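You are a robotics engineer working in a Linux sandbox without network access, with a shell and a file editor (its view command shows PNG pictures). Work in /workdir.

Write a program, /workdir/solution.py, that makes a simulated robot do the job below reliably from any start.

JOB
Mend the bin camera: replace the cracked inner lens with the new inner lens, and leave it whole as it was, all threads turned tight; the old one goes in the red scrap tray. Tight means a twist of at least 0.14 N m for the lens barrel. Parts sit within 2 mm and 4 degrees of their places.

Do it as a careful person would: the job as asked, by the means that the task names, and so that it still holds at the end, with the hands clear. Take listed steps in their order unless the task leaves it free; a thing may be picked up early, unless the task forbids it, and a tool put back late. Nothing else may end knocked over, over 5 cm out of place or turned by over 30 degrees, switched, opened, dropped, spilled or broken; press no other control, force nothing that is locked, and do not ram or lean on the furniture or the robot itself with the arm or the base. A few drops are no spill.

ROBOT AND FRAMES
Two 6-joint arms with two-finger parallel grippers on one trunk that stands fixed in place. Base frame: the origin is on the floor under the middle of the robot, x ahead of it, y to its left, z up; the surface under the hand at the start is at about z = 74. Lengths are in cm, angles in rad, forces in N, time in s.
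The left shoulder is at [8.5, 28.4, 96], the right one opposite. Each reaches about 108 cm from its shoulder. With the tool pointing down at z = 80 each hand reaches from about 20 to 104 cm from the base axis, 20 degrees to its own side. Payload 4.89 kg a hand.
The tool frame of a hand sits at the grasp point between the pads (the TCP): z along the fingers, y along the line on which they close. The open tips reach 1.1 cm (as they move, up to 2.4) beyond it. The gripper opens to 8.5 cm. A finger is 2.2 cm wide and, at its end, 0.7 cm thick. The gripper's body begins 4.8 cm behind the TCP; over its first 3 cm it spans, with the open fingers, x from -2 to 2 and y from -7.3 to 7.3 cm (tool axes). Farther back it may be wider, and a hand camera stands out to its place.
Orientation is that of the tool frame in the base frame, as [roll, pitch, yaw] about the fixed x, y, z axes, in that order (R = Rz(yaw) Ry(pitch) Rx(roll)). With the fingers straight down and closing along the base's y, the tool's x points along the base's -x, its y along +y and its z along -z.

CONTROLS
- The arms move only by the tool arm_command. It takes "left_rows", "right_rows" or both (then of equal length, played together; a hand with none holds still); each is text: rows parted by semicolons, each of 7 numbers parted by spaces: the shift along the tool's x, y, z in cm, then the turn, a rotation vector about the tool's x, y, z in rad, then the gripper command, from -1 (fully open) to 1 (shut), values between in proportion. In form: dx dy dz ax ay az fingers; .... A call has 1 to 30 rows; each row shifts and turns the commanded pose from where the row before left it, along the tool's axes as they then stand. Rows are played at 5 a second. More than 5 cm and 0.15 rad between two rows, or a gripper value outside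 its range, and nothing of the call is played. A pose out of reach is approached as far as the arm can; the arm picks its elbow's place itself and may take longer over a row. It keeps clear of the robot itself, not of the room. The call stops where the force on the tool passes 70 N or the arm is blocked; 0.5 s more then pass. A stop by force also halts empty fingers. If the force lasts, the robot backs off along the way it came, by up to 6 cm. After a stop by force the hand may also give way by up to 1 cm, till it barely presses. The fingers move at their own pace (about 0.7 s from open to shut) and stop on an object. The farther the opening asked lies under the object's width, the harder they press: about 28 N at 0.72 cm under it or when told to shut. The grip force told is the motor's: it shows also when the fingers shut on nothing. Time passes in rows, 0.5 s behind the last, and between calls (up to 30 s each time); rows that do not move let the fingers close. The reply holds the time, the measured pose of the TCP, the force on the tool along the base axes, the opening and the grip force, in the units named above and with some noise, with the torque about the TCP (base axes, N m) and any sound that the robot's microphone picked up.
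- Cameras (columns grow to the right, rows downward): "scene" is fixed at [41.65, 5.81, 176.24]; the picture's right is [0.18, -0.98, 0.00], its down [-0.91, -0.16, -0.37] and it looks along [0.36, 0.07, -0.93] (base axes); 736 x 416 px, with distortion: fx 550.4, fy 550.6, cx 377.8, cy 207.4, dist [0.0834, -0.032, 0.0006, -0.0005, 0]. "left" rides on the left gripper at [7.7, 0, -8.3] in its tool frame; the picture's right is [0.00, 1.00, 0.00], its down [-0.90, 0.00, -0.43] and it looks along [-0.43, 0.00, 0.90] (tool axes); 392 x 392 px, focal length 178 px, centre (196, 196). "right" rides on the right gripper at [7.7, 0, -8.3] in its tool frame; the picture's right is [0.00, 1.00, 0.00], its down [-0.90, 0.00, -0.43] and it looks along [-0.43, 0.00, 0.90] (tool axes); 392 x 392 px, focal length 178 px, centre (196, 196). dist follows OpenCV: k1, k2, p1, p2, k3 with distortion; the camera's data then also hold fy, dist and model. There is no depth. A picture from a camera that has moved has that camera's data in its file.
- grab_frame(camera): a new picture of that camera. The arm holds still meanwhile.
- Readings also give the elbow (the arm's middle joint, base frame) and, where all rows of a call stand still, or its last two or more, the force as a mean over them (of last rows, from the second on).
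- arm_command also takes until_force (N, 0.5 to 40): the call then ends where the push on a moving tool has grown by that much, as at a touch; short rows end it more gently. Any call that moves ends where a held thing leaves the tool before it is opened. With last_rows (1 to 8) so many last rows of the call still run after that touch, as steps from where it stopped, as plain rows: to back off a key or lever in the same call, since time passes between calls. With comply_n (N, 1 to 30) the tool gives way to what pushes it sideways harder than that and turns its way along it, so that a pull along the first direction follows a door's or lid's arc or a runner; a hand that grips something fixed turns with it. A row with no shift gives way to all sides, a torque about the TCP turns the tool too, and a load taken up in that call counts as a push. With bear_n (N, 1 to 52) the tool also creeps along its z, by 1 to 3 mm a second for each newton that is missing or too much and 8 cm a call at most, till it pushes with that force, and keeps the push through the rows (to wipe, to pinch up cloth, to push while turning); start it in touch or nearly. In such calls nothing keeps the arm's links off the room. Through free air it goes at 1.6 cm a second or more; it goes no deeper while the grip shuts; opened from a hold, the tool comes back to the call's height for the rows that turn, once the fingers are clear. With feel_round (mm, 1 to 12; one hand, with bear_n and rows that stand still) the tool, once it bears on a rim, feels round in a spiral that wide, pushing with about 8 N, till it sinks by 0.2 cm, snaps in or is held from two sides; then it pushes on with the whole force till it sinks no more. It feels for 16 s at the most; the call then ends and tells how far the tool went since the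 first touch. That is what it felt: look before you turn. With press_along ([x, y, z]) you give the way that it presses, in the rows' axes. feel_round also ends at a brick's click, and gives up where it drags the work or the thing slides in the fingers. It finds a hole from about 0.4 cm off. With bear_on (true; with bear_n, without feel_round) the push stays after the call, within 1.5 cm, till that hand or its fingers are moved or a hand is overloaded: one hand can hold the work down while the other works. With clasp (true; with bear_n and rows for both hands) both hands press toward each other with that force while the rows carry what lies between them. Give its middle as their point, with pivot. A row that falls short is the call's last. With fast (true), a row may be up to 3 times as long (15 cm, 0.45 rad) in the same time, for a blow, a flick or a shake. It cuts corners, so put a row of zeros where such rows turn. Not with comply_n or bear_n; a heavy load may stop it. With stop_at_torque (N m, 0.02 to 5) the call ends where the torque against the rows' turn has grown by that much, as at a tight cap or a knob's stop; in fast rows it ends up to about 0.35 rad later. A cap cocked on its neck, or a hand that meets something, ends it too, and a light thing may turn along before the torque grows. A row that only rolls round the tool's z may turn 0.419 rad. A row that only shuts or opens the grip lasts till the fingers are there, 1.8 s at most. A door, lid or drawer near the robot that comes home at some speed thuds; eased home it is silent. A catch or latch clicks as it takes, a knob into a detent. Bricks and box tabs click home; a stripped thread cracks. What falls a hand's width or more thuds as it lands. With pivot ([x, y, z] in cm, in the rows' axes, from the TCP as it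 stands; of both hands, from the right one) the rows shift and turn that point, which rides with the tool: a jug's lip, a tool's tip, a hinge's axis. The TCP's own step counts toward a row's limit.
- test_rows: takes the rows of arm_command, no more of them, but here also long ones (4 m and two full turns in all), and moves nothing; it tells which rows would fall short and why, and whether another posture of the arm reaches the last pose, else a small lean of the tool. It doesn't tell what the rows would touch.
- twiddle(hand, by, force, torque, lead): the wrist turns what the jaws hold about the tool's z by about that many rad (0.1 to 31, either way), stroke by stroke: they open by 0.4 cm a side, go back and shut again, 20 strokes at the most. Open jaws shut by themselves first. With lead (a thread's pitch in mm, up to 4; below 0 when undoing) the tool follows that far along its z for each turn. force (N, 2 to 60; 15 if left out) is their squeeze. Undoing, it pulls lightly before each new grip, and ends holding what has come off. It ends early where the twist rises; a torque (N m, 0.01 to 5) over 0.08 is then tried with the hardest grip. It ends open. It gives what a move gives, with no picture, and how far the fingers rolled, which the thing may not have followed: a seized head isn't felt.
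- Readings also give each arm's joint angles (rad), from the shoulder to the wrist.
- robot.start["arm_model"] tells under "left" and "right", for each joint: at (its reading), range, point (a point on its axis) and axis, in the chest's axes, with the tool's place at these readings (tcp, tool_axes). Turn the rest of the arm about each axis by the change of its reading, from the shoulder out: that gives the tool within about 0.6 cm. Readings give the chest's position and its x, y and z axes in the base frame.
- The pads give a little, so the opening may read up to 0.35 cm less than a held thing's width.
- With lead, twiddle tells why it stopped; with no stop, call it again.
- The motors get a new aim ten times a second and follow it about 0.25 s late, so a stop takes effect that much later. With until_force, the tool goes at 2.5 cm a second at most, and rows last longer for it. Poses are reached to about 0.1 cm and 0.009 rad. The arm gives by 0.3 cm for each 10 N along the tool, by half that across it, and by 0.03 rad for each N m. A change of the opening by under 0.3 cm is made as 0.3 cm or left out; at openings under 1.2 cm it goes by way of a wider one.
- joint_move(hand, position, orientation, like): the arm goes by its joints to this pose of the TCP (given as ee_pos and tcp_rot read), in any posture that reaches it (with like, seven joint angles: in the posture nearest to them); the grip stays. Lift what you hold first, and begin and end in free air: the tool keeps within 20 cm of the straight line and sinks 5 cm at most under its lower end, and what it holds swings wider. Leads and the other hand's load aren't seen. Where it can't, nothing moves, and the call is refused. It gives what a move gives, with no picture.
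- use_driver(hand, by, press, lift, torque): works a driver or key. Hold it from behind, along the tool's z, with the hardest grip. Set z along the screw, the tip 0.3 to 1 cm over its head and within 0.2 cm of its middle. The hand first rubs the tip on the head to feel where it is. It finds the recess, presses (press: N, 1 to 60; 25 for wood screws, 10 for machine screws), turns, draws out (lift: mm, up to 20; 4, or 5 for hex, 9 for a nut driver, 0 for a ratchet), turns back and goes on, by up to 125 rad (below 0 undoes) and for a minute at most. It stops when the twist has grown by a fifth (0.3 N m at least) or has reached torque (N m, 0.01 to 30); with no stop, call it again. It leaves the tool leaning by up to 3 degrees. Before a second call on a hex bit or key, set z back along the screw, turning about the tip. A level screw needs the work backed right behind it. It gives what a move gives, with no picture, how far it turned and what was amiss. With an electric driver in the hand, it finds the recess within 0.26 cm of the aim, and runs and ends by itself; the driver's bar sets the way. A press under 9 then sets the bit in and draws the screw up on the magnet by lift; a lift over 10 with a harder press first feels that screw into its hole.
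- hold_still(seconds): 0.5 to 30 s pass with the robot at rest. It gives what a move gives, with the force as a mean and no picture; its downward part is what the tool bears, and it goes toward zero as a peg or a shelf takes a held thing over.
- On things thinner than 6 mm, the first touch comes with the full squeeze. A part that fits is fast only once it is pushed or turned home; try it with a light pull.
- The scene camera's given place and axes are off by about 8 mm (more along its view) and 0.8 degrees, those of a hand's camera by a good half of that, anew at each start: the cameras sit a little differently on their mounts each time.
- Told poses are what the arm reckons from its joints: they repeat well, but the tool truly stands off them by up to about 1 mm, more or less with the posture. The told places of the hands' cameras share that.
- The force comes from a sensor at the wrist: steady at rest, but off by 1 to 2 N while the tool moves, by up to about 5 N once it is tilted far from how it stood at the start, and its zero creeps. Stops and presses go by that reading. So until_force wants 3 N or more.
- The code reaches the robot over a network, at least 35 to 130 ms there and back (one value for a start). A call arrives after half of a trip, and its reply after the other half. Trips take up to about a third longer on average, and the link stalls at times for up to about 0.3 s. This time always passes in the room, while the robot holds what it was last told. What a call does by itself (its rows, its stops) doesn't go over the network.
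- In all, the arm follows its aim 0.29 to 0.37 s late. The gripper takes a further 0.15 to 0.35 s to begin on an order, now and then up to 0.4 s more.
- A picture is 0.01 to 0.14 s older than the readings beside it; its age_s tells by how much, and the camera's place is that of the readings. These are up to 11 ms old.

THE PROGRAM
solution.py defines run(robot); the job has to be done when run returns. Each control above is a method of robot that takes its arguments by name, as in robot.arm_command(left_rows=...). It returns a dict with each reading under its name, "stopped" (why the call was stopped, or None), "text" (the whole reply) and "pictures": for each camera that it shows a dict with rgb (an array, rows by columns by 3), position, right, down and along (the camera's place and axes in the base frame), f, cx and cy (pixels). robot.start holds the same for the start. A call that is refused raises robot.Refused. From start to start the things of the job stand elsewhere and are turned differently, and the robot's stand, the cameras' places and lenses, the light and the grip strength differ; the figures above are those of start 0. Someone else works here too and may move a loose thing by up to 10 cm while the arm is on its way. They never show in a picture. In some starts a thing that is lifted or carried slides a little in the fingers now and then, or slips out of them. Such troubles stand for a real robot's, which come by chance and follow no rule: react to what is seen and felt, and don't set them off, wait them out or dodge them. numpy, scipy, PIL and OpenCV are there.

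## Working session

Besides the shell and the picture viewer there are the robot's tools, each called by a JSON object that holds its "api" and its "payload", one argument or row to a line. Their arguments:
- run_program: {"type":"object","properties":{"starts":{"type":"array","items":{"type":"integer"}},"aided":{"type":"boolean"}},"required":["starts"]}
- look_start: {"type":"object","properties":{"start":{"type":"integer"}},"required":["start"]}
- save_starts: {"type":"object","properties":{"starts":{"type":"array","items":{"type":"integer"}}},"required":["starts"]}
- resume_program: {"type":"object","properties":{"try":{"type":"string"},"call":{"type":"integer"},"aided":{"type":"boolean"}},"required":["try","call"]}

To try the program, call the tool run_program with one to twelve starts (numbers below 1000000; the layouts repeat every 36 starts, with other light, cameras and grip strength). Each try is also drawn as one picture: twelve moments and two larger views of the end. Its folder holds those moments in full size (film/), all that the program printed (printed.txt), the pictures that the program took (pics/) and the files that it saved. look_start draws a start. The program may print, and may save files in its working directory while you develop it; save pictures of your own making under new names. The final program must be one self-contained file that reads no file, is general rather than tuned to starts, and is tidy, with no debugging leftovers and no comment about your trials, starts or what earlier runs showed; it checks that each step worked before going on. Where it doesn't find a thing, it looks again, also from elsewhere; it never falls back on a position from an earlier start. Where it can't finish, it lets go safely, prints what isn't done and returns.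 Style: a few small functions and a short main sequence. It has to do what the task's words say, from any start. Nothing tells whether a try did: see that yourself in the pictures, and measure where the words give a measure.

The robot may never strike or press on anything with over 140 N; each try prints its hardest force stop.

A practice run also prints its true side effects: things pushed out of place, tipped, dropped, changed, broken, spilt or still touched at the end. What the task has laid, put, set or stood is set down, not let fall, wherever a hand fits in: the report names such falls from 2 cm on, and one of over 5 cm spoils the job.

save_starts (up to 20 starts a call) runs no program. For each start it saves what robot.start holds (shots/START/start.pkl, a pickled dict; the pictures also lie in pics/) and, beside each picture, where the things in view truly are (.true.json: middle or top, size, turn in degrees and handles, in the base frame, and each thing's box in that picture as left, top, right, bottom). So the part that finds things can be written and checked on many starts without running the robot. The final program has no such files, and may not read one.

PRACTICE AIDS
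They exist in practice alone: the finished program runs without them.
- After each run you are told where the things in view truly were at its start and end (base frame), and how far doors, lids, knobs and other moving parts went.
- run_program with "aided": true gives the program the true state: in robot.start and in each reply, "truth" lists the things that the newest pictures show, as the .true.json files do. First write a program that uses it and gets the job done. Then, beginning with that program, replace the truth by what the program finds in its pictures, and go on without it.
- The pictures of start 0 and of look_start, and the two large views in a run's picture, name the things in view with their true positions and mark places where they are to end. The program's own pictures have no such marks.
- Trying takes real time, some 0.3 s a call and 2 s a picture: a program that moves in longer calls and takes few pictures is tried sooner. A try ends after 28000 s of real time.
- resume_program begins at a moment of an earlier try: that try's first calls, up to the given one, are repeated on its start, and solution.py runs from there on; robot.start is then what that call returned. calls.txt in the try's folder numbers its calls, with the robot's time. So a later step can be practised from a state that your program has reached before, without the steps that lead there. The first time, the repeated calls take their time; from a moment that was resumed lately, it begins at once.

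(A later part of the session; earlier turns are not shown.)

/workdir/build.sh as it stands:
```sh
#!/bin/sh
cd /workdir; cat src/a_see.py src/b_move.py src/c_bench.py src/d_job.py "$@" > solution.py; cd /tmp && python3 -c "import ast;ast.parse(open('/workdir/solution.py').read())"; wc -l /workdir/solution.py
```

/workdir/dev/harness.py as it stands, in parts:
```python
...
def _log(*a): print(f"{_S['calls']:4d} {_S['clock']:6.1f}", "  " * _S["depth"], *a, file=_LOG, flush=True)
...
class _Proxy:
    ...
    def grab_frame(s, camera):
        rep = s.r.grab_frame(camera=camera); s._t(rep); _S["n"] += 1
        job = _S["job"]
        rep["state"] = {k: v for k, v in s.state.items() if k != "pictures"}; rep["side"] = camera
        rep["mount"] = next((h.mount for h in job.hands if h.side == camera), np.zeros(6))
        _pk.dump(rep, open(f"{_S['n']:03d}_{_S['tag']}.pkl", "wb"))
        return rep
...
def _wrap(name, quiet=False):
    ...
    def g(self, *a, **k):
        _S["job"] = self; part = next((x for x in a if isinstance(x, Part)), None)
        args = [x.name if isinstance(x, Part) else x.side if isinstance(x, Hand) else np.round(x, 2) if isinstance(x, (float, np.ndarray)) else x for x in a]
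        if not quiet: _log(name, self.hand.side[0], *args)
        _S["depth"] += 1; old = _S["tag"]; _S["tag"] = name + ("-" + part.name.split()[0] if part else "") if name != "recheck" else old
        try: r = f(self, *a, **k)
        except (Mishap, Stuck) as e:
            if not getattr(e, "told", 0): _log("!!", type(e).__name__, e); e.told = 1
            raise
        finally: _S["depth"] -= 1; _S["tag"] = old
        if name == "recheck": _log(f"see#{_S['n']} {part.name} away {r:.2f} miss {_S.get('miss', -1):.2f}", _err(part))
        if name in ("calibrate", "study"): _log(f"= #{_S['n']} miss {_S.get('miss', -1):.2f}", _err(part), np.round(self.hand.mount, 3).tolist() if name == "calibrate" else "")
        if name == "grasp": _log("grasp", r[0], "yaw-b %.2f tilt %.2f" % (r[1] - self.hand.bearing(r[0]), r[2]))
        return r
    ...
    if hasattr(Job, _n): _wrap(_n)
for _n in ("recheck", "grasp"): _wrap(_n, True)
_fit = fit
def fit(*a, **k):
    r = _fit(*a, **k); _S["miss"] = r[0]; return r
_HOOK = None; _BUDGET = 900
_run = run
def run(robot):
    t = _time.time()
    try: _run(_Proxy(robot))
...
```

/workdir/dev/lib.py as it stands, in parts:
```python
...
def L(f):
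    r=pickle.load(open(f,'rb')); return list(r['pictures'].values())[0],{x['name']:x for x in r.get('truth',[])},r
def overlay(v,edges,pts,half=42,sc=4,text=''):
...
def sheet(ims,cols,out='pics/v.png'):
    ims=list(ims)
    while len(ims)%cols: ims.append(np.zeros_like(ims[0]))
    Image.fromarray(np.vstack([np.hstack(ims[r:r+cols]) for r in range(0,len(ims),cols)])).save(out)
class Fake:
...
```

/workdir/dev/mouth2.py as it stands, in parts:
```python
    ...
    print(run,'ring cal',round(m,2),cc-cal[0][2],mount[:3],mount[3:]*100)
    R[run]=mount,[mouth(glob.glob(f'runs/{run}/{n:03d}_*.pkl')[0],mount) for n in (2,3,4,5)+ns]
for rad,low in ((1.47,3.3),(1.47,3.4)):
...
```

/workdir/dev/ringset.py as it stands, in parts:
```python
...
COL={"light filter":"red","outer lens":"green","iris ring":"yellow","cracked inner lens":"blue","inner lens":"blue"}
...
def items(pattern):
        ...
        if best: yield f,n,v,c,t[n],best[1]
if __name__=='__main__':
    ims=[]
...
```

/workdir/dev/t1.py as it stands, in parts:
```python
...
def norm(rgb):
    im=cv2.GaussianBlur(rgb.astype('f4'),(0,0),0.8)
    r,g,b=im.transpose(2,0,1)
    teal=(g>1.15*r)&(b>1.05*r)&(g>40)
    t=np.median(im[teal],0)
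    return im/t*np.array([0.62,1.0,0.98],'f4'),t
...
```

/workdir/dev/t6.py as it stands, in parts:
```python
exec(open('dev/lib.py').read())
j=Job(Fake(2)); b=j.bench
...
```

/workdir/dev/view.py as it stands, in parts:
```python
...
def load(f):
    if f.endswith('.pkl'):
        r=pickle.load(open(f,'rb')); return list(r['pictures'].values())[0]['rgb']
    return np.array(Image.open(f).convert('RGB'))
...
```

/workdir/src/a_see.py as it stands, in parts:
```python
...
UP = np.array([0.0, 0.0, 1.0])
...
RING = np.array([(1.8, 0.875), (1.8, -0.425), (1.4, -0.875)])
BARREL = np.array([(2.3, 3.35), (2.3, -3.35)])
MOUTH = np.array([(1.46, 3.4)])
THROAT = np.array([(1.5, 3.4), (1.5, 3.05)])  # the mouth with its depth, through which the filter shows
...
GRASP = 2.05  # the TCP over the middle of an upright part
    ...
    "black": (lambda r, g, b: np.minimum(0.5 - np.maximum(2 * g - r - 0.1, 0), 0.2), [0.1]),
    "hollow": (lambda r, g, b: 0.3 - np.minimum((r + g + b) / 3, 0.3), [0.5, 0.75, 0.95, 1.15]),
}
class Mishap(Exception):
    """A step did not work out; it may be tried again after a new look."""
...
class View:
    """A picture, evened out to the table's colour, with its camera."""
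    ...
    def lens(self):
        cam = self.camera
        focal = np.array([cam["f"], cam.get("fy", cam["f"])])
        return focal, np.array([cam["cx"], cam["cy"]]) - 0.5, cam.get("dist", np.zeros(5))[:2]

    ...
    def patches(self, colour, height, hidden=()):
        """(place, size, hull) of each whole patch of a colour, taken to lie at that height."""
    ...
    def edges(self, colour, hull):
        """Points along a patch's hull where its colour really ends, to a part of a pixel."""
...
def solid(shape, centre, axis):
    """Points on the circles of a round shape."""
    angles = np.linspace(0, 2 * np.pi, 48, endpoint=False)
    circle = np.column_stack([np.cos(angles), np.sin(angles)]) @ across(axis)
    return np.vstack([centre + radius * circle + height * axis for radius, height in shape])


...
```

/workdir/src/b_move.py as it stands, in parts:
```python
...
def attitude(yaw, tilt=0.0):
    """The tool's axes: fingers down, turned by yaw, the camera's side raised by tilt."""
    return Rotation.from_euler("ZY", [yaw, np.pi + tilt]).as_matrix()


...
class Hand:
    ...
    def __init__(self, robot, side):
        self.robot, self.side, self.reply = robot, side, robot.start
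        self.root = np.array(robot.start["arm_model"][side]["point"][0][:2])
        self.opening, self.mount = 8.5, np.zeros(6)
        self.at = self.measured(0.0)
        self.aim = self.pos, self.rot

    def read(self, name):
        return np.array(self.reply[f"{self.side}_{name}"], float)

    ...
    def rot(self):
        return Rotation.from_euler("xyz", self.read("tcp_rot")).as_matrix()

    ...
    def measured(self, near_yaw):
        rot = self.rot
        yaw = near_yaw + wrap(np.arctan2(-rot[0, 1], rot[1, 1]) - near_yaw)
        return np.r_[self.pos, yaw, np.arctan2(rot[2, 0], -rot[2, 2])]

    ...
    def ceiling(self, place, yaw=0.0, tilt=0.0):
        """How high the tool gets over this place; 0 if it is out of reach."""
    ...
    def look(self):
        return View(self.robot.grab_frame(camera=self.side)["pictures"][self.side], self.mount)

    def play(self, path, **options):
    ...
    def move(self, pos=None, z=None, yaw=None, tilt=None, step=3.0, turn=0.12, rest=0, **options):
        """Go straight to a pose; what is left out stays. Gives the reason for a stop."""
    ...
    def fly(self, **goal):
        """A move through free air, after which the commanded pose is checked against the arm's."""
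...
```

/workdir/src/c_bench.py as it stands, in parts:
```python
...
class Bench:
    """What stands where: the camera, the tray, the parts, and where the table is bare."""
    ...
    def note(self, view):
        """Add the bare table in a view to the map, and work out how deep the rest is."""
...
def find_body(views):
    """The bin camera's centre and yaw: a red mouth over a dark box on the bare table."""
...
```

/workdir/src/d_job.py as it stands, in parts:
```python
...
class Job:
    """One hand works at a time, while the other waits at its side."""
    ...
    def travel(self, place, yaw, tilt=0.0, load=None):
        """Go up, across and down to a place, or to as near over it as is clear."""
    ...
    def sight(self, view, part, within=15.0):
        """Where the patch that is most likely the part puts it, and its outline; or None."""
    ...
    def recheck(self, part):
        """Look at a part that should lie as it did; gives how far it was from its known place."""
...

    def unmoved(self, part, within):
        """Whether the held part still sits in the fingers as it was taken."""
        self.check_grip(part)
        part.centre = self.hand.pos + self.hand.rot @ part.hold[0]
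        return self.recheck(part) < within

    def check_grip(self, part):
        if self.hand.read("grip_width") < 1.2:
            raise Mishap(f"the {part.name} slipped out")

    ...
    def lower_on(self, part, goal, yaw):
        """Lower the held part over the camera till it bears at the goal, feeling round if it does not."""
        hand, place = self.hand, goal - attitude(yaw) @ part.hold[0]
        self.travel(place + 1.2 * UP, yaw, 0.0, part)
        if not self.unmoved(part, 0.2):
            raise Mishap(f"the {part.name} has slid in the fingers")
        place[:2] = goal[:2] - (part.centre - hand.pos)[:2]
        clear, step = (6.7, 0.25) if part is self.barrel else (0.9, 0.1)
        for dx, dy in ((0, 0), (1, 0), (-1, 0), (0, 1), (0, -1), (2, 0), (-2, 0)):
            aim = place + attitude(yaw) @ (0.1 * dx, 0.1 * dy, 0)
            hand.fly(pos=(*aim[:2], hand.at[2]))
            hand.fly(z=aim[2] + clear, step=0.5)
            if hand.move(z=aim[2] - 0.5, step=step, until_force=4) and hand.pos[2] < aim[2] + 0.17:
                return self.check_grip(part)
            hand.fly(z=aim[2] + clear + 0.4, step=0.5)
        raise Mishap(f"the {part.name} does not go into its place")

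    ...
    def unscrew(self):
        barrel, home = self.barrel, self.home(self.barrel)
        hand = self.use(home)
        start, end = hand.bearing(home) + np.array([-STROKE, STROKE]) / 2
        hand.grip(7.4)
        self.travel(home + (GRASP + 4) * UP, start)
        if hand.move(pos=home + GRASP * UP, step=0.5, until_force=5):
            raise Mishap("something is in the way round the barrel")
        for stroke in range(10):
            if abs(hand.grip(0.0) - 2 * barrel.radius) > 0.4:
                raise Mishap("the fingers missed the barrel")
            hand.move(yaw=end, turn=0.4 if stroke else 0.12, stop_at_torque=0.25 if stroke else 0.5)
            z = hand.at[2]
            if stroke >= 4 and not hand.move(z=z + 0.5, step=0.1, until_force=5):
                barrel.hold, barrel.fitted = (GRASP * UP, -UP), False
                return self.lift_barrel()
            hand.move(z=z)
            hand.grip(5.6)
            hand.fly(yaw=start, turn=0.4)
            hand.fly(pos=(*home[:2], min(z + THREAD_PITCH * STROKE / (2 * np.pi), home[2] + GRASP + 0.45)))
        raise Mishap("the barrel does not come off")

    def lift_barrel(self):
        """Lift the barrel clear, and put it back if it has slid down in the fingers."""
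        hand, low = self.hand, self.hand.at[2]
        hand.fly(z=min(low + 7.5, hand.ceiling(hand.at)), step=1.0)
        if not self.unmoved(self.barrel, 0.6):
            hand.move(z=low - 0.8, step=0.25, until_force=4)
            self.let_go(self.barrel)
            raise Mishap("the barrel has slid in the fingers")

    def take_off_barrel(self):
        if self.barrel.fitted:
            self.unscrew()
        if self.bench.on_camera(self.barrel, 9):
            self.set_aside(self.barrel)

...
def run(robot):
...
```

```bash
cd /workdir && cat > lg.sh <<'EOF'
#!/bin/sh
# lg.sh RUN [width] : compact log
sed -e 's/stopped in row [0-9]* ([a-z]* hand): //' -e 's/the force on the tool changed.*/TOUCH/' -e "s/{'until_force': \([0-9]*\)}/uf\1/" -e "s/{'stop_at_torque': \([0-9.]*\)}/tq\1/" -e 's/ tilt 0 axis \[0. 0. 1.\]//' -e 's/\[ */[/g' -e 's/\([0-9.]\)  */\1 /g' /workdir/runs/$1/log.txt | cut -c1-${2:-170}
EOF
cat > ms.sh <<'EOF'
#!/bin/sh
# ms.sh NNN : mishaps and studies of a batch
for d in /workdir/runs/$1_*; do b=$(basename $d); echo "== $b"; /workdir/lg.sh $b ${2:-160} | grep -E '!!|= #|END|Error|heard|DROP' | grep -v "miss 0.[0-3].* \[.*,.*,.*,.*,.*\]" | head -${3:-25}; done
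EOF
chmod +x ms.sh; ./ms.sh 018
```

```text
== 018_start0
  58 129.2 > l  [65.06, 14.96, 83.39] F [-0.4, 0.1, 0.2] Mz 0.03 w 2.52 the held thing left the tool;  ['heard: thud']
  58 129.2 !! Mishap the held thing left the tool; the commanded pose is now the measured one
  82 175.1 = #13 miss 2.21 err [-0. -0.02 -0.05] true [65.1 14.8 77.4] 
 347 634.2 END real 464 {'inner lens': ([77.5, 15.0, 80.2], 0), 'light filter': ([77.5, 15.0, 84.1], 0), 'lens barrel': ([77.5, 15.0, 82.0], 0), 'cracked inner 
== 018_start19
 297 566.8 END real 422 {'inner lens': ([77.5, 5.0, 80.2], 0), 'light filter': ([77.5, 5.0, 84.1], 0), 'lens barrel': ([77.5, 5.0, 82.0], 0), 'cracked inner len
== 018_start3
 118 240.4 !! Mishap the held thing left the tool; the commanded pose is now the measured one
 318 617.1 END real 435 {'inner lens': ([72.5, 10.0, 80.2], 0), 'light filter': ([72.5, 10.0, 84.1], 0), 'lens barrel': ([72.5, 10.0, 82.0], 0), 'cracked inner 
== 018_start32
 176 333.5 !! Mishap the new lens has slid in the fingers
 204 391.4 = #44 miss 1.55 err [-0.01 -0.03 -0.03] true [51.1 6. 74.9] 
 289 526.4 !! Mishap the outer lens does not go into its place
 321 589.9 = #65 miss 1.32 err [-0.02 0.05 -0.03] true [57. 23.9 74.9] 
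 356 648.9 > l  [51.03, 15.12, 88.08] F [-0.8, 0.6, -1.1] Mz -0.03 w 1.2 the held thing left the tool;  ['heard: thud']
 356 648.9 !! Mishap the held thing left the tool; the commanded pose is now the measured one
 382 698.5 = #82 miss 1.39 err [-0.04 0.02 -0.03] true [51.8 19.5 74.9] 
 467 875.3 END real 645 {'inner lens': ([72.5, 15.0, 80.2], 0), 'light filter': ([72.5, 15.0, 84.1], 0), 'lens barrel': ([72.5, 15.0, 82.0], 0), 'cracked inner 
== 018_start5
 302 555.9 END real 411 {'inner lens': ([72.5, 15.0, 80.2], 0), 'light filter': ([72.4, 15.0, 84.1], 0), 'lens barrel': ([72.5, 15.0, 82.0], 0), 'cracked inner 
== 018_start7
  58 133.9 !! Mishap the barrel has slid in the fingers
 100 215.8 !! Mishap the barrel has slid in the fingers
 142 298.0 !! Mishap the barrel has slid in the fingers
 342 620.8 !! Mishap the light filter has slid in the fingers
 372 681.9 = #64 miss 1.34 err [-0.06 0.13 -0.03] true [65.1 4.8 74.9] 
 390 719.3 !! Mishap the light filter has slid in the fingers
 420 780.6 = #77 miss 1.51 err [-0.02 0.12 -0.03] true [65. 4.9 74.9] 
 438 818.6 !! Mishap the light filter has slid in the fingers
 468 880.3 = #90 miss 1.35 err [-0.01 0.15 -0.03] true [65. 4.8 74.9] 
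 486 918.0 !! Mishap the light filter has slid in the fingers
 516 978.6 = #103 miss 1.36 err [-0.02 0.15 -0.03] true [65. 4.8 74.9] 
 534 1018.0 !! Mishap the light filter has slid in the fingers
 564 1079.1 = #116 miss 1.35 err [-0.03 0.13 -0.03] true [65. 4.8 74.9] 
 582 1117.6 !! Mishap the light filter has slid in the fingers
 612 1179.2 = #129 miss 1.35 err [-0.07 0.07 -0.03] true [65.1 4.9 74.9] 
 630 1218.1 !! Mishap the light filter has slid in the fingers
 660 1279.8 = #142 miss 1.48 err [-0.06 0.07 -0.03] true [65.1 4.9 74.9] 
 746 1461.6 END real 986 {'inner lens': ([77.5, -5.0, 80.2], 0), 'light filter': ([77.5, -5.0, 84.1], 0), 'lens barrel': ([77.5, -5.0, 82.0], 0), 'red scrap tra
```

```bash
cd /workdir && ./lg.sh 018_start7 150 | sed -n '1,200p' | grep -n "" | sed -n '1,5p;18,60p'; echo ...; ./lg.sh 018_start7 150 | awk '$1>=325 && $1<=392'
```

```text
1:   0 0.0 survey l
2:   3 7.0 calibrate r lens barrel
3:  15 31.6 = #5 miss 0.30 err [-0.02 0.09 0. ] true [77.5 -5. 82. ] [0.018, -0.048, 0.344, 0.007, 0.004, 0.002]
4:  15 31.6 take_off_barrel r
5:  15 31.6 unscrew r
18:  56 130.6 > r uf4 [77.48, -4.94, 85.46] F [0.0, -0.1, 0.2] Mz -0.02 w 4.45 
19:  57 132.4 > r uf4 [77.47, -4.95, 84.53] F [-0.1, -0.1, 1.2] Mz 0.0 w 4.45 TOUCH
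20:  58 133.9 !! Mishap the barrel has slid in the fingers
21:  58 133.9 free_hand r
22:  60 136.4 take_stock r
23:  60 136.4 in_place r lens barrel
24:  63 140.6 see#7 lens barrel away 0.05 miss 0.46 err [-0.02 0.14 -0.4 ] true [77.5 -5. 82.4]
25:  65 146.5 see#8 lens barrel away 0.11 miss 0.30 err [0.07 0.03 -0.4 ] true [77.5 -5. 82.4]
26:  65 146.5 take_off_barrel r
27:  65 146.5 unscrew r
28:  68 154.1 > r uf5 [77.45, -4.94, 84.14] F [0.0, 0.2, 0.2] Mz 0.0 w 7.49 
29:  70 157.9 > r tq0.5 [77.54, -4.93, 84.12] F [0.4, -1.2, 0.5] Mz 0.0 w 4.52 the torque grew by the amount 
30:  76 165.9 > r tq0.25 [77.52, -4.92, 84.16] F [0.8, 1.0, -0.1] Mz -0.04 w 4.56 the torque grew by the amount 
31:  82 175.9 > r tq0.25 [77.53, -4.91, 84.29] F [0.1, -1.0, 0.0] Mz -0.03 w 4.6 
32:  88 188.3 > r tq0.25 [77.53, -4.91, 84.31] F [1.6, -2.1, -0.1] Mz -0.02 w 4.56 
33:  94 200.8 > r tq0.25 [77.52, -4.95, 84.42] F [2.1, -1.5, 2.7] Mz -0.02 w 4.48 
34:  95 202.9 > r uf5 [77.49, -4.91, 84.8] F [-0.2, 0.3, -0.5] Mz -0.02 w 4.48 
35:  95 202.9 lift_barrel r
36:  97 205.4 see#9 lens barrel away inf miss 2.64 err [0.07 -0.01 -0.09] true [77.4 -4.9 90.4] UNKNOWN
37:  98 212.3 > r uf4 [77.52, -4.91, 85.41] F [-0.1, -0.2, -0.4] Mz -0.02 w 4.48 
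38:  99 214.1 > r uf4 [77.55, -4.96, 84.43] F [0.1, 0.1, 0.6] Mz -0.01 w 4.48 TOUCH
39: 100 215.8 !! Mishap the barrel has slid in the fingers
40: 100 215.8 free_hand r
41: 102 218.3 take_stock r
42: 102 218.3 in_place r lens barrel
43: 105 222.4 see#10 lens barrel away 0.10 miss 0.44 err [-0.06 0.18 -0.4 ] true [77.5 -5. 82.4]
44: 107 228.3 see#11 lens barrel away 0.14 miss 0.32 err [0.07 0. -0.4 ] true [77.5 -5. 82.4]
45: 107 228.3 take_off_barrel r
46: 107 228.3 unscrew r
47: 110 235.5 > r uf5 [77.48, -4.95, 84.09] F [-0.1, 0.2, 0.1] Mz -0.01 w 7.39 
48: 112 239.2 > r tq0.5 [77.51, -4.96, 84.1] F [2.2, 2.6, -0.5] Mz -0.02 w 4.56 the torque grew by the amount 
49: 118 247.3 > r tq0.25 [77.56, -4.92, 84.15] F [-0.3, -0.5, -0.3] Mz -0.06 w 4.48 the torque grew by the amount 
50: 124 257.8 > r tq0.25 [77.53, -4.94, 84.28] F [0.6, -1.1, 0.1] Mz -0.02 w 4.6 
51: 130 270.2 > r tq0.25 [77.53, -4.97, 84.31] F [2.8, -0.9, -0.7] Mz -0.03 w 4.6 
52: 136 282.7 > r tq0.25 [77.52, -4.96, 84.42] F [0.5, -0.2, -0.3] Mz -0.02 w 4.56 
53: 137 285.0 > r uf5 [77.5, -4.91, 84.84] F [0.1, -0.2, -1.3] Mz -0.04 w 4.56 
54: 137 285.0 lift_barrel r
55: 139 287.6 see#12 lens barrel away inf miss 2.64 err [0.03 0.04 0. ] true [77.4 -5. 90.3] tilt 1 axis [0. 0. 1.] UNKNOWN
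56: 140 294.4 > r uf4 [77.5, -4.93, 85.38] F [-0.5, 0.0, 0.0] Mz -0.01 w 4.56 
57: 141 296.3 > r uf4 [77.57, -4.96, 84.45] F [-0.2, -0.2, 0.3] Mz -0.04 w 4.56 TOUCH
58: 142 298.0 !! Mishap the barrel has slid in the fingers
59: 142 298.0 free_hand r
60: 144 300.5 take_stock r
...
 326 597.2 > r uf4 [77.58, -4.9, 84.88] F [0.3, 0.3, 0.5] Mz -0.05 w 3.55 the force on the tool change 
 328 598.7 see#53 outer lens away 0.06 miss 0.09 err [-0.03 0.08 0. ] true [77.5 -4.9 82.8]
 328 598.7 seat r light filter
 328 598.7 approach r light filter right
 329 600.4 grasp [65.01 5.14 76.92] yaw-b 1.40 tilt 0.00
 333 607.5 see#54 light filter away 0.04 miss 0.03 err [-0.07 0.11 -0.03] true [65.1 5. 74.9]
 335 611.3 > r uf5 [65.05, 5.12, 76.99] F [-0.5, 0.6, 0.1] Mz -0.03 w 6.4 
 336 611.3 see#55 light filter away 0.01 miss 0.04 err [-0.08 0.12 -0.03] true [65.1 5. 74.9]
 337 612.5 close_on r light filter
 339 614.3 see#56 light filter away 0.04 miss 0.07 err [-0.08 0.15 -0.03] true [65.1 5. 74.9] tilt 1 axis [0. 0. 1.]
 339 614.3 lower_on r light filter [77.43 -4.87 84.1 ] 0.48
 342 620.8 see#57 light filter away 0.24 miss 0.45 err [-0.05 0.02 -0.01] true [77.2 -5. 86.1] tilt 1 axis [0. 0. 1.]
 342 620.8 !! Mishap the light filter has slid in the fingers
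 342 620.8 free_hand r
 343 622.0 put_down r light filter [65. 5.] 0.0
 346 630.5 > r uf3 [65.06, 4.97, 76.89] F [0.0, 0.3, 0.1] Mz -0.01 w 3.55 the force on the tool change 
 350 636.0 take_stock r
 350 636.0 study r light filter
 372 681.9 = #64 miss 1.34 err [-0.06 0.13 -0.03] true [65.1 4.8 74.9] 
 372 681.9 in_place r outer lens
 375 691.0 see#65 outer lens away 0.09 miss 0.18 err [-0.02 0.1 0. ] true [77.5 -4.9 82.8]
 377 696.9 see#66 outer lens away 0.05 miss 0.10 err [-0.02 0.03 0. ] true [77.5 -4.9 82.8]
 377 696.9 build r
 377 696.9 take_off_barrel r
 377 696.9 seat r light filter
 377 696.9 approach r light filter right
 378 698.1 grasp [65.04 4.93 76.92] yaw-b 1.40 tilt 0.00
 381 706.2 see#67 light filter away 0.02 miss 0.03 err [-0.07 0.15 -0.03] true [65.1 4.8 74.9]
 383 709.8 > r uf5 [65.05, 4.98, 76.92] F [-0.7, 0.3, -0.3] Mz 0.0 w 6.4 
 384 709.8 see#68 light filter away 0.02 miss 0.04 err [-0.06 0.13 -0.03] true [65.1 4.8 74.9]
 385 711.0 close_on r light filter
 387 712.8 see#69 light filter away 0.03 miss 0.06 err [-0.05 0.15 -0.03] true [65.1 4.8 74.9]
 387 712.8 lower_on r light filter [77.43 -4.87 84.1 ] 0.48
 390 719.3 see#70 light filter away 0.28 miss 0.54 err [-0.08 0.04 0.06] true [77.3 -5. 86. ] tilt 1 axis [0. 0. 1.]
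 390 719.3 !! Mishap the light filter has slid in the fingers
 390 719.3 free_hand r
 391 720.5 put_down r light filter [65. 5.] 0.0
```

```bash
cd /workdir && ./lg.sh 018_start32 150 | awk '($1>=160 && $1<=182) || ($1>=255 && $1<=296)'
```

```text
 160 307.1 build r
 160 307.1 take_off_barrel r
 160 307.1 seat r new lens
 160 307.1 approach r new lens left
 163 316.2 grasp [58.66 33.68 76.92] yaw-b 0.00 tilt 0.00
 166 320.7 see#34 new lens away 0.87 miss 0.12 err [-0.16 -0.03 -0.03] true [59.6 34.1 74.9]
 168 324.4 > l uf5 [59.44, 34.06, 76.96] F [-0.2, 0.7, -0.6] Mz -0.01 w 6.43 
 169 324.4 see#35 new lens away 0.09 miss 0.10 err [-0.07 -0.03 -0.03] true [59.6 34.1 74.9]
 170 325.6 close_on l new lens
 172 327.4 see#36 new lens away 0.04 miss 0.22 err [-0.09 0.04 -0.03] true [59.6 34. 74.9]
 172 327.4 lower_on l new lens [72.48 15. 80.2 ] -0.39
 176 333.5 see#37 new lens away 0.27 miss 0.43 err [-0.31 0.1 0.27] true [72.5 15. 81.9]
 176 333.5 !! Mishap the new lens has slid in the fingers
 176 333.5 free_hand l
 177 334.9 put_down l new lens [51. 6.] 0.0
 181 343.3 > l uf3 [51.05, 5.97, 77.2] F [-0.1, 1.0, 0.3] Mz 0.0 w 3.6 TOUCH
 255 471.3 see#56 outer lens away 0.03 miss 0.17 err [0.01 0.08 -0.03] true [57. 24. 74.9]
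 256 472.6 close_on l outer lens
 258 474.5 see#57 outer lens away 0.04 miss 0.20 err [-0.06 0. -0.03] true [57.1 24.1 74.9]
 258 474.5 lower_on l outer lens [72.48 15. 82.8 ] -0.39
 261 479.1 see#58 outer lens away 0.13 miss 0.36 err [-0.19 0.1 0.24] true [72.5 14.9 84.5] tilt 1 axis [0. 0. 1.]
 264 485.1 > l uf4 [72.56, 14.99, 85.07] F [-0.1, 1.0, 0.2] Mz -0.01 w 3.55 TOUCH
 268 491.9 > l uf4 [72.51, 15.0, 85.07] F [-0.5, 0.4, 0.3] Mz -0.03 w 3.55 TOUCH
 272 498.4 > l uf4 [72.64, 14.9, 85.13] F [-0.5, 1.2, -0.5] Mz -0.01 w 3.55 TOUCH
 276 504.9 > l uf4 [72.61, 15.08, 85.03] F [-0.5, 0.5, 0.5] Mz 0.0 w 3.55 TOUCH
 280 511.9 > l uf4 [72.54, 14.87, 85.06] F [-1.1, 1.3, -0.2] Mz -0.01 w 3.55 TOUCH
 284 518.8 > l uf4 [72.41, 15.06, 85.07] F [-0.5, 0.6, -0.2] Mz 0.01 w 3.55 TOUCH
 288 524.9 > l uf4 [72.76, 14.84, 85.51] F [-0.5, 0.8, -0.3] Mz 0.01 w 3.55 TOUCH
 289 526.4 !! Mishap the outer lens does not go into its place
 289 526.4 free_hand l
 290 527.5 put_down l outer lens [57. 24.] 0.0
 294 536.4 > l uf3 [56.98, 24.04, 77.11] F [-0.4, 0.8, -0.2] Mz -0.03 w 3.55 TOUCH
```

```bash
cd /workdir && cat > dev/ov.py <<'EOF'
import sys; sys.path.insert(0,'dev')
from ringset import *
def show(run,n,name,half=56,sc=3):
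    f=glob.glob(f'runs/{run}/{n:03d}_*.pkl')[0]
    p,t,r=L(f); v=View(p,r['mount']); c=np.array(t[name]['centre'],float)
    col,shape=('hollow',MOUTH) if name=='lens barrel' else (COL[name],RING)
    mid=c+shape[:,1].mean()*UP
    hs=[(np.linalg.norm(pl-mid)+2*abs(s-np.clip(s,2*shape[0,0],np.hypot(2*shape[0,0],np.ptp(shape[:,1])))),h) for pl,s,h in v.patches(col,mid[2])]
    e=v.edges(col,min(hs,key=lambda e:e[0])[1]); m,cc,_,_=fit([(v,e)],shape,c,UP)
    return overlay(v,e,solid(shape,cc,UP),half,sc,f'{run[4:]} #{n} {m:.2f} {(cc-c)[:2]}')
if __name__=='__main__':
    sheet([show('018_start7',n,'lens barrel') for n in (6,9,12,15)]+[show('018_start7',n,'light filter') for n in (56,57,69,70)]+[show('018_start32',n,'inner lens') for n in (36,37)]+[show('018_start32',n,'outer lens') for n in (57,58)],4)
EOF
python3 dev/ov.py
```

```text
(no output)
```

View /workdir/pics/v.png

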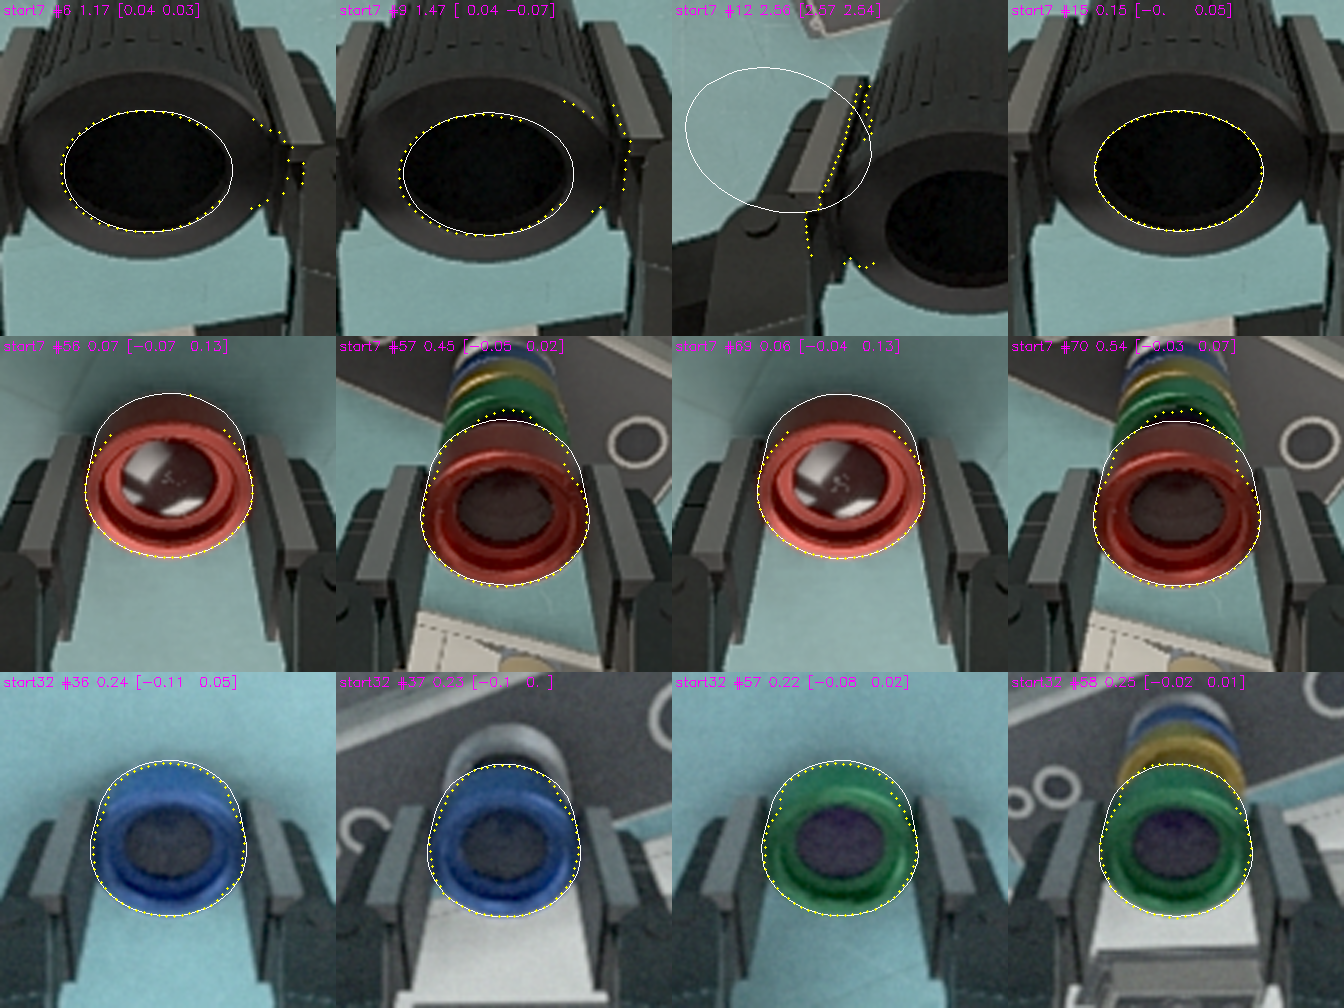

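```bash
cd /workdir && python3 - <<'EOF'
import sys; sys.path.insert(0,'dev')
from lib import *
for run in sorted(glob.glob('runs/018*')):
    D=[]
    for f in sorted(glob.glob(run+'/*.pkl')):
        p,t,r=L(f); s=r['side']
        if s=='scene': continue
        pos=np.array(r['state'][s+'_ee_pos']); R=Rotation.from_euler('xyz',r['state'][s+'_tcp_rot']).as_matrix()
        D.append((f.split('/')[-1][:-4],R.T@(p['position']-pos)))
    A=np.array([d for _,d in D]); 
    med=np.median(A,0); n=np.linalg.norm(A-med,axis=1)
    print(run,med,np.percentile(n,[50,75,90,100]),[(D[i][0],round(n[i],2)) for i in np.argsort(-n)[:5]])
print(p.keys())
EOF
```

```text
runs/018_start0 [ 7.68 -0.   -8.38] [0.03 0.05 0.12 0.16] [('043_scrap', np.float64(0.16)), ('038_calibrate-cracked', np.float64(0.13)), ('040_approach-cracked', np.float64(0.13)), ('042_close_on-cracked', np.float64(0.12)), ('041_approach-cracked', np.float64(0.12))]
runs/018_start19 [ 7.68  0.01 -8.36] [0.03 0.05 0.09 0.14] [('031_scrap', np.float64(0.14)), ('024_calibrate-cracked', np.float64(0.14)), ('027_calibrate-cracked', np.float64(0.14)), ('029_approach-cracked', np.float64(0.11)), ('033_scrap', np.float64(0.1))]
runs/018_start3 [ 7.69 -0.   -8.37] [0.04 0.05 0.11 0.12] [('030_calibrate-cracked', np.float64(0.12)), ('033_approach-cracked', np.float64(0.12)), ('037_put_down-cracked', np.float64(0.12)), ('034_approach-cracked', np.float64(0.12)), ('035_close_on-cracked', np.float64(0.12))]
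runs/018_start32 [ 7.72 -0.   -8.36] [0.03 0.04 0.07 0.13] [('030_close_on-cracked', np.float64(0.13)), ('028_approach-cracked', np.float64(0.12)), ('029_approach-cracked', np.float64(0.12)), ('024_calibrate-cracked', np.float64(0.12)), ('025_calibrate-cracked', np.float64(0.11))]
runs/018_start5 [ 7.69  0.   -8.37] [0.03 0.04 0.1  0.14] [('024_calibrate-cracked', np.float64(0.14)), ('028_approach-cracked', np.float64(0.14)), ('027_calibrate-cracked', np.float64(0.13)), ('026_calibrate-cracked', np.float64(0.12)), ('030_close_on-cracked', np.float64(0.11))]
runs/018_start7 [ 7.68  0.03 -8.3 ] [0.08 0.1  0.12 0.15] [('087_study-light', np.float64(0.15)), ('015_lift_barrel', np.float64(0.14)), ('019_calibrate-light', np.float64(0.14)), ('116_study-light', np.float64(0.14)), ('103_study-light', np.float64(0.14))]
dict_keys(['position', 'right', 'down', 'along', 'f', 'cx', 'cy', 'age_s', 'rgb'])
```

```bash
cd /workdir && cat > dev/hold.py <<'EOF'
import sys; sys.path.insert(0,'dev')
from ringset import *
def inhand(f,name):
    p,t,r=L(f); s=r['side']; v=View(p,r['mount'])
    pos=np.array(r['state'][s+'_ee_pos']); R=Rotation.from_euler('xyz',r['state'][s+'_tcp_rot']).as_matrix()
    c=pos+R@(0,0,2.05)
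    hs=[(np.linalg.norm(pl-c),h) for pl,sz,h in v.patches(COL[name],c[2]) if 2.5<sz<6]
    e=v.edges(COL[name],min(hs,key=lambda e:e[0])[1]); m,cc,_,_=fit([(v,e)],RING,c,UP)
    axes=np.array([p[k] for k in ('right','down','along')])
    print(f.split('/')[-1][:22],'pos',pos,'cam in tool',R.T@(p['position']-pos),'along in tool',np.round(R.T@p['along'],4).tolist(),'ring in tool',R.T@(cc-pos),'true in tool',R.T@(t[name]['centre']-pos),'far edge px %.2f'%e[:,1].max(),'age',p['age_s'])
for n in (56,57,69,70,82,83): inhand(glob.glob(f'runs/018_start7/{n:03d}_*.pkl')[0],'light filter')
for n in (51,52): inhand(glob.glob(f'runs/018_start7/{n:03d}_*.pkl')[0],'outer lens')
EOF
python3 dev/hold.py
```

```text
056_close_on-light.pkl pos [65.06  5.14 76.86] cam in tool [ 7.6   0.03 -8.32] along in tool [-0.4312, 0.0009, 0.9023] ring in tool [-0.09  0.03  2.05] true in tool [0.15 0.03 1.96] far edge px 258.49 age 0.03
057_lower_on-light.pkl pos [77.38 -4.96 88.08] cam in tool [ 7.7   0.09 -8.3 ] along in tool [-0.43, 0.0004, 0.9029] ring in tool [0.15 0.09 2.05] true in tool [0.17 0.05 1.98] far edge px 258.11 age 0.053
069_close_on-light.pkl pos [65.05  4.98 76.92] cam in tool [ 7.61 -0.   -8.31] along in tool [-0.4307, 0.0021, 0.9025] ring in tool [0.02 0.02 2.05] true in tool [0.18 0.05 2.02] far edge px 257.66 age 0.045
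070_lower_on-light.pkl pos [77.52 -4.9  88.11] cam in tool [ 7.71  0.08 -8.25] along in tool [-0.4296, 0.0018, 0.903] ring in tool [0.29 0.09 2.05] true in tool [0.24 0.02 2.11] far edge px 257.24 age 0.027
082_close_on-light.pkl pos [64.99  5.11 76.89] cam in tool [ 7.61  0.03 -8.31] along in tool [-0.4311, 0.0004, 0.9024] ring in tool [0.02 0.02 2.05] true in tool [0.19 0.08 1.99] far edge px 257.58 age 0.047
083_lower_on-light.pkl pos [77.49 -4.97 87.97] cam in tool [ 7.71  0.09 -8.31] along in tool [-0.4294, 0.0014, 0.9031] ring in tool [0.24 0.09 2.05] true in tool [ 0.23 -0.03  2.07] far edge px 257.11 age 0.053
051_close_on-outer.pkl pos [ 65.06 -14.89  76.96] cam in tool [ 7.64  0.07 -8.31] along in tool [-0.4301, 0.0019, 0.9028] ring in tool [0.01 0.08 2.05] true in tool [0.04 0.04 2.06] far edge px 258.33 age 0.046
052_lower_on-outer.pkl pos [77.41 -5.02 86.92] cam in tool [ 7.68  0.07 -8.25] along in tool [-0.4303, 0.0021, 0.9027] ring in tool [0.12 0.08 2.05] true in tool [0.01 0.02 2.12] far edge px 258.11 age 0.034
```

```bash
cd /workdir && python3 - <<'EOF'
import sys; sys.path.insert(0,'dev')
from lib import *
np.set_printoptions(precision=3)
for run in ('runs/018_start7','runs/018_start0'):
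  rows={}
  for f in sorted(glob.glob(run+'/*.pkl'))[:60]:
    p,t,r=L(f); s=r['side']
    if s=='scene': continue
    pos=np.array(r['state'][s+'_ee_pos']); R=Rotation.from_euler('xyz',r['state'][s+'_tcp_rot']).as_matrix()
    d=p['position']-pos; yaw=np.arctan2(-R[0,1],R[1,1])
    A=np.array([p[k] for k in ('right','down','along')])
    rows.setdefault(s,[]).append((f.split('/')[-1][:14],yaw,R,d,A))
  for s,rs in rows.items():
    # d = R c + b
    M=np.vstack([np.c_[R[:2,:2],np.eye(2)] for _,_,R,_,_ in rs]); y=np.concatenate([d[:2]-R[:2,2]*-8.33 for _,_,R,d,_ in rs])
    sol=np.linalg.lstsq(M,y,rcond=None)[0]; res=(y-M@sol).reshape(-1,2)
    print(run,s,len(rs),'cam',sol[:2],'base offset',sol[2:],'res sd',res.std(0), 'z',np.mean([(R.T@d)[2] for _,_,R,d,_ in rs]),np.std([(R.T@d)[2] for _,_,R,d,_ in rs]))
    a=np.array([(A@R).ravel() for _,_,R,_,A in rs]); print('  axes in tool sd',a.std(0))
print(r['state']['text'][:700])
EOF
```

```text
runs/018_start7 right 60 cam [ 7.684 -0.001] base offset [-0.055  0.066] res sd [0.015 0.017] z -8.305033763436777 0.017843680422417265
  axes in tool sd [0.001 0.    0.001 0.    0.001 0.001 0.001 0.001 0.   ]
runs/018_start0 left 50 cam [7.685 0.004] base offset [-0.008 -0.01 ] res sd [0.02  0.018] z -8.375771607370796 0.017834440941621243
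  axes in tool sd [0.001 0.    0.001 0.    0.001 0.001 0.001 0.001 0.   ]
runs/018_start0 right 10 cam [7.677 0.007] base offset [-0.014  0.084] res sd [0.014 0.019] z -8.297916779931434 0.01579813440462224
  axes in tool sd [0.001 0.    0.001 0.    0.001 0.001 0.001 0.001 0.   ]
clock: 472.9
left_ee_pos: [77.49, 15.01, 84.9]
left_tcp_rot: [-3.142, 0.0, 2.783]
left_contact_force: [-0.6, -0.7, 1.0]
left_mean force: [-0.44, -0.7, 1.24]
left_moment: [0.12, -0.09, 0.02]
left_grip_width: 5.64
left_finger_force: 0.0
left_joint angles: [0.185, 0.782, 0.0, 1.239, 2.021, 1.571, -0.175]
left_elbow: [35.29, 35.79, 126.19]
right_ee_pos: [44.92, -47.95, 104.86]
right_tcp_rot: [3.138, 0.002, -3.14]
right_contact_force: [0.4, -0.5, -0.3]
right_mean force: [0.22, -0.37, -0.26]
right_moment: [0.08, 0.06, 0.01]
right_grip_width: 5.55
right_finger_force: 0.1
right_joint angles: [-0.501, -0.271, 0.0, 2.044, 1.772, 1.567, -0.503]
right_elbow: [-3.61, -35.89, 136.92]
left joints allow a t
```

```bash
cd /workdir && python3 - <<'EOF'
s=open('src/a_see.py').read()
s=s.replace("[0.5, 0.75, 0.95, 1.15]","np.arange(0.5, 1.7, 0.1)")
open('src/a_see.py','w').write(s)
s=open('src/b_move.py').read()
s=s.replace('''        self.at = self.measured(0.0)
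''','''        self.eye = self.rot.T @ (robot.start["pictures"][side]["position"] - self.pos)
        self.at = self.measured(0.0)
''')
s=s.replace('''        return View(self.robot.grab_frame(camera=self.side)["pictures"][self.side], self.mount)
''','''        """A picture, with the camera's place reckoned from the tool's so that both share one error."""
        picture = self.robot.grab_frame(camera=self.side)["pictures"][self.side]
        return View({**picture, "position": self.pos + self.rot @ self.eye}, self.mount)
''')
open('src/b_move.py','w').write(s)

s=open('src/d_job.py').read()
def rep(a,b):
    global s
    assert s.count(a)==1,a
    s=s.replace(a,b)
def between(a,b,new):
    global s
    i=s.index(a); j=s.index(b,i); s=s[:i]+new+s[j:]
between('    def unmoved','    def check_grip','''    def check_hold(self, part):
        """See how the held part sits: one that has slid down seems to have come nearer the camera."""
        hand, hold = self.hand, part.hold[0]
        self.check_grip(part)
        part.centre = hand.pos + hand.rot @ hold
        if self.recheck(part) > 0.8:
            raise Mishap(f"the {part.name} has slid too far in the fingers")
        seen = hand.rot.T @ (part.centre - hand.pos)
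        hold[2] += (seen[0] - hold[0]) * (hold[2] - part.half - hand.eye[2]) / (hand.eye[0] - seen[0])

''')
between('        hand, place = self.hand, goal','        raise Mishap(f"the {part.name} does not go','''        hand, axes = self.hand, attitude(yaw)
        clear, step = (6.7, 0.25) if part is self.barrel else (0.9, 0.1)
        self.travel(goal - axes @ part.hold[0] + clear * UP, yaw, 0.0, part)
        for dx, dy in ((0, 0), (1, 0), (-1, 0), (0, 1), (0, -1), (2, 0), (-2, 0)):
            self.check_hold(part)
            aim = goal + axes @ ((0.1 * dx, 0.1 * dy, 0) - part.hold[0])
            hand.fly(pos=(*aim[:2], hand.at[2]))
            hand.fly(z=aim[2] + clear, step=0.5)
            if hand.move(z=aim[2] - 0.5, step=step, until_force=4) and hand.pos[2] < aim[2] + 0.2:
                return self.check_grip(part)
            hand.fly(z=aim[2] + clear + 0.4, step=0.5)
''')
rep('''                barrel.hold, barrel.fitted = (GRASP * UP, -UP), False
                return self.lift_barrel()
''','''                barrel.hold, barrel.fitted = (GRASP * UP, -UP), False
                hand.fly(z=min(z + 8, hand.ceiling(home)), step=1.0)
                return self.check_hold(barrel)
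''')
between('    def lift_barrel','    def take_off_barrel','')
rep('''        self.lift_barrel()
''','')
open('src/d_job.py','w').write(s)
s=open('dev/harness.py').read()
s=s.replace('''        if name == "grasp":''','''        if name == "check_hold": _log("hold", part.hold[0])
        if name == "grasp":''').replace('("recheck", "grasp")','("recheck", "grasp", "check_hold")')
s=s.replace('if name != "recheck" else old','if name not in ("recheck", "check_hold") else old')
s=s.replace('''    r = _fit(*a, **k); _S["miss"] = r[0]; return r''','''    r = _fit(*a, **k); _S["miss"] = r[0]; return r
_lie = Bench.lie
def _lie2(*a):
    r = _lie(*a); _S["miss"] = r[0]; return r
Bench.lie = _lie2''')
open('dev/harness.py','w').write(s)
s=open('dev/lib.py').read()
s=s.replace('''    r=pickle.load(open(f,'rb')); return list(r['pictures'].values())[0],''','''    r=pickle.load(open(f,'rb')); p=list(r['pictures'].values())[0]
    return p,''')
open('dev/lib.py','w').write(s)
EOF
python3 - <<'EOF'
import sys; sys.path.insert(0,'dev')
from lib import *
for run in sorted(glob.glob('runs/01[678]*')):
    out=[]
    F=Fake(int(run.split('start')[1])); j=Job(F); views=[View(p) for p in F.start['pictures'].values()]
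    for v in views: j.bench.note(v)
    j.bench.body=find_body(views)
    for f in sorted(glob.glob(run+'/*.pkl')):
        if not ('lift_barrel' in f or f.endswith(('put_down-lens.pkl','close_on-lens.pkl','lower_on-lens.pkl','approach-lens.pkl'))): continue
        p,t,r=L(f); b=t.get('lens barrel')
        if not b or b['tilt']>3: continue
        v=View(p,r['mount']); j.barrel.centre=np.array(b['centre'],float)+(.1,.1,0)
        s=j.sight(v,j.barrel)
        if not s: out.append('NONE'); continue
        m,c,_,_=fit([s[1]],MOUTH,s[0],UP); out.append('%.2f/%.2f'%(m,np.linalg.norm((c-b['centre'])[:2])))
    print(run[5:],*out[:14])
EOF
```

```text
016_start2 0.56/0.19 0.39/0.07 0.43/0.13 0.43/0.08 0.46/0.11 0.48/0.04 0.45/0.06
017_start0 0.14/0.11 0.47/0.03
017_start19 0.21/0.11 0.12/0.07
017_start3 0.28/0.04 0.48/0.04 0.38/0.06 0.49/0.08 0.45/0.10 0.27/0.07 0.42/0.07 0.57/0.08 0.38/0.12 0.43/0.10 0.48/0.13 0.29/0.02 0.39/0.03 0.45/0.03
017_start32
017_start5 0.13/0.12 0.14/0.07
017_start7 0.71/0.19 0.37/0.11
018_start0 0.62/0.08 0.39/0.06 0.18/0.08 0.25/0.08 0.21/0.07 0.33/0.01
018_start19 0.52/0.08 0.50/0.01 0.46/0.03 0.38/0.07 0.31/0.04 0.36/0.04 0.36/0.07
018_start3 0.21/0.13 0.17/0.08 0.27/0.04 0.16/0.05 0.16/0.10 0.10/0.07 0.15/0.02
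018_start32 0.62/0.08 0.53/0.09 0.58/0.08 0.40/0.04 0.37/0.08 0.40/0.04 0.48/0.05
018_start5 0.37/0.02 0.60/0.18 0.37/0.13 0.14/0.14 0.17/0.07 0.14/0.05 0.16/0.05
018_start7 0.10/0.10 0.17/0.05 0.10/0.16 0.15/0.05 0.28/0.11 0.31/0.06 0.09/0.06 0.11/0.05 0.15/0.11 0.29/0.19
```

```bash
cd /workdir && sed -i 's|0.3 - np.minimum((r + g + b) / 3, 0.3)|0.3 - (r + g + b) / 3|' src/a_see.py && python3 - <<'EOF'
import sys; sys.path.insert(0,'dev')
from lib import *
for run in sorted(glob.glob('runs/018*')):
    F=Fake(int(run.split('start')[1])); j=Job(F); views=[View(p) for p in F.start['pictures'].values()]
    for v in views: j.bench.note(v)
    j.bench.body=find_body(views); S=[]
    for f in sorted(glob.glob(run+'/*.pkl')):
        if not ('lift_barrel' in f or f.endswith(('put_down-lens.pkl','close_on-lens.pkl','lower_on-lens.pkl','approach-lens.pkl'))): continue
        p,t,r=L(f); b=t.get('lens barrel')
        if not b or b['tilt']>3: continue
        v=View(p,r['mount']); j.barrel.centre=np.array(b['centre'],float)+(.1,.1,0)
        S.append(j.sight(v,j.barrel))
    for rad in (1.46,1.48,1.5):
        MOUTH[0,0]=rad
        print(run[5:],rad,*['%.2f'%fit([s[1]],MOUTH,s[0],UP)[0] for s in S])
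EOF
```

```text
018_start0 1.46 0.47 0.39 0.18 0.25 0.21 0.18
018_start0 1.48 0.74 0.60 0.44 0.51 0.47 0.43
018_start0 1.5 1.00 0.80 0.71 0.77 0.74 0.69
018_start19 1.46 0.47 0.50 0.46 0.38 0.31 0.36 0.31
018_start19 1.48 0.73 0.76 0.66 0.64 0.57 0.63 0.57
018_start19 1.5 0.98 1.01 0.86 0.89 0.83 0.88 0.82
018_start3 1.46 0.13 0.17 0.26 0.16 0.16 0.10 0.08
018_start3 1.48 0.38 0.45 0.48 0.45 0.45 0.36 0.30
018_start3 1.5 0.66 0.73 0.70 0.74 0.74 0.65 0.59
018_start32 1.46 0.47 0.53 0.58 0.40 0.36 0.39 0.33
018_start32 1.48 0.74 0.81 0.79 0.68 0.64 0.68 0.61
018_start32 1.5 1.01 1.07 0.99 0.95 0.92 0.95 0.88
018_start5 1.46 0.31 0.60 0.37 0.14 0.17 0.14 0.13
018_start5 1.48 0.61 0.89 0.59 0.43 0.45 0.30 0.30
018_start5 1.5 0.89 1.17 0.81 0.71 0.74 0.58 0.59
018_start7 1.46 0.10 0.17 0.10 0.15 0.28 0.28 0.08 0.11 0.15 0.29
018_start7 1.48 0.33 0.46 0.31 0.43 0.58 0.51 0.36 0.40 0.16 0.08
018_start7 1.5 0.61 0.74 0.60 0.72 0.86 0.73 0.65 0.69 0.45 0.32
```

```bash
cd /workdir && sed -i 's|MOUTH = np.array(\[(1.46, 3.4)\])|MOUTH = np.array([(1.44, 3.4)])|' src/a_see.py && cat > dev/chaos.py <<'EOF'

# ======== dev: let parts fall on purpose, to practise the recovery ========
_C = dict(rng=None, left=3)
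_plain = _Proxy.arm_command
def _chaos(s, **k):
    if _C["rng"] is None: _C["rng"] = np.random.default_rng(int(s.start["pictures"]["scene"]["rgb"].sum()) + _SEED)
    rng, job = _C["rng"], _S["job"]
    key = "left_rows" if "left_rows" in k else "right_rows"
    held = job and [p for p in job.bench.parts if p.hold is not None]
    rows = np.array([[float(v) for v in r.split()] for r in k[key].split(";")])
    if held and len(k) == 1 and _C["left"] and abs(job.hand.at[4]) < 0.01 and np.linalg.norm(rows[:, :2].sum(0)) > 4 and len(rows) < 30 and rng.random() < _P * (2 if held[0] is job.barrel else 1):
        _C["left"] -= 1
        n = int(rng.integers(1, min(len(rows), 14))); turns = int(rng.choice([0, 4, 7]))
        first_ = [*rows[:n], *[[0, 0, 0, 0, 0.13, 0, 1]] * turns]
        out = first_ + [[0, 0, 0, 0, 0, 0, -0.7]] * 4 + [[0, 0, 0, 0, -0.13, 0, -0.7]] * turns
        _log("DROP", held[0].name, "row", n, "of", len(rows), "tilt", turns * 0.13)
        fmt = lambda rs: ";".join(" ".join(f"{v:.6f}" for v in r) for r in rs)
        if len(out) > 30: _plain(s, **{key: fmt(first_)}); out = out[len(first_):]
        rep = _plain(s, **{key: fmt(out)}); rep["stopped"] = "dev drop"
        return rep
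    return _plain(s, **k)
_Proxy.arm_command = _chaos
_P, _SEED, _BUDGET = 0.3, 1, 1100
EOF
./build.sh dev/harness.py dev/chaos.py
```

```text
1114 /workdir/solution.py
```

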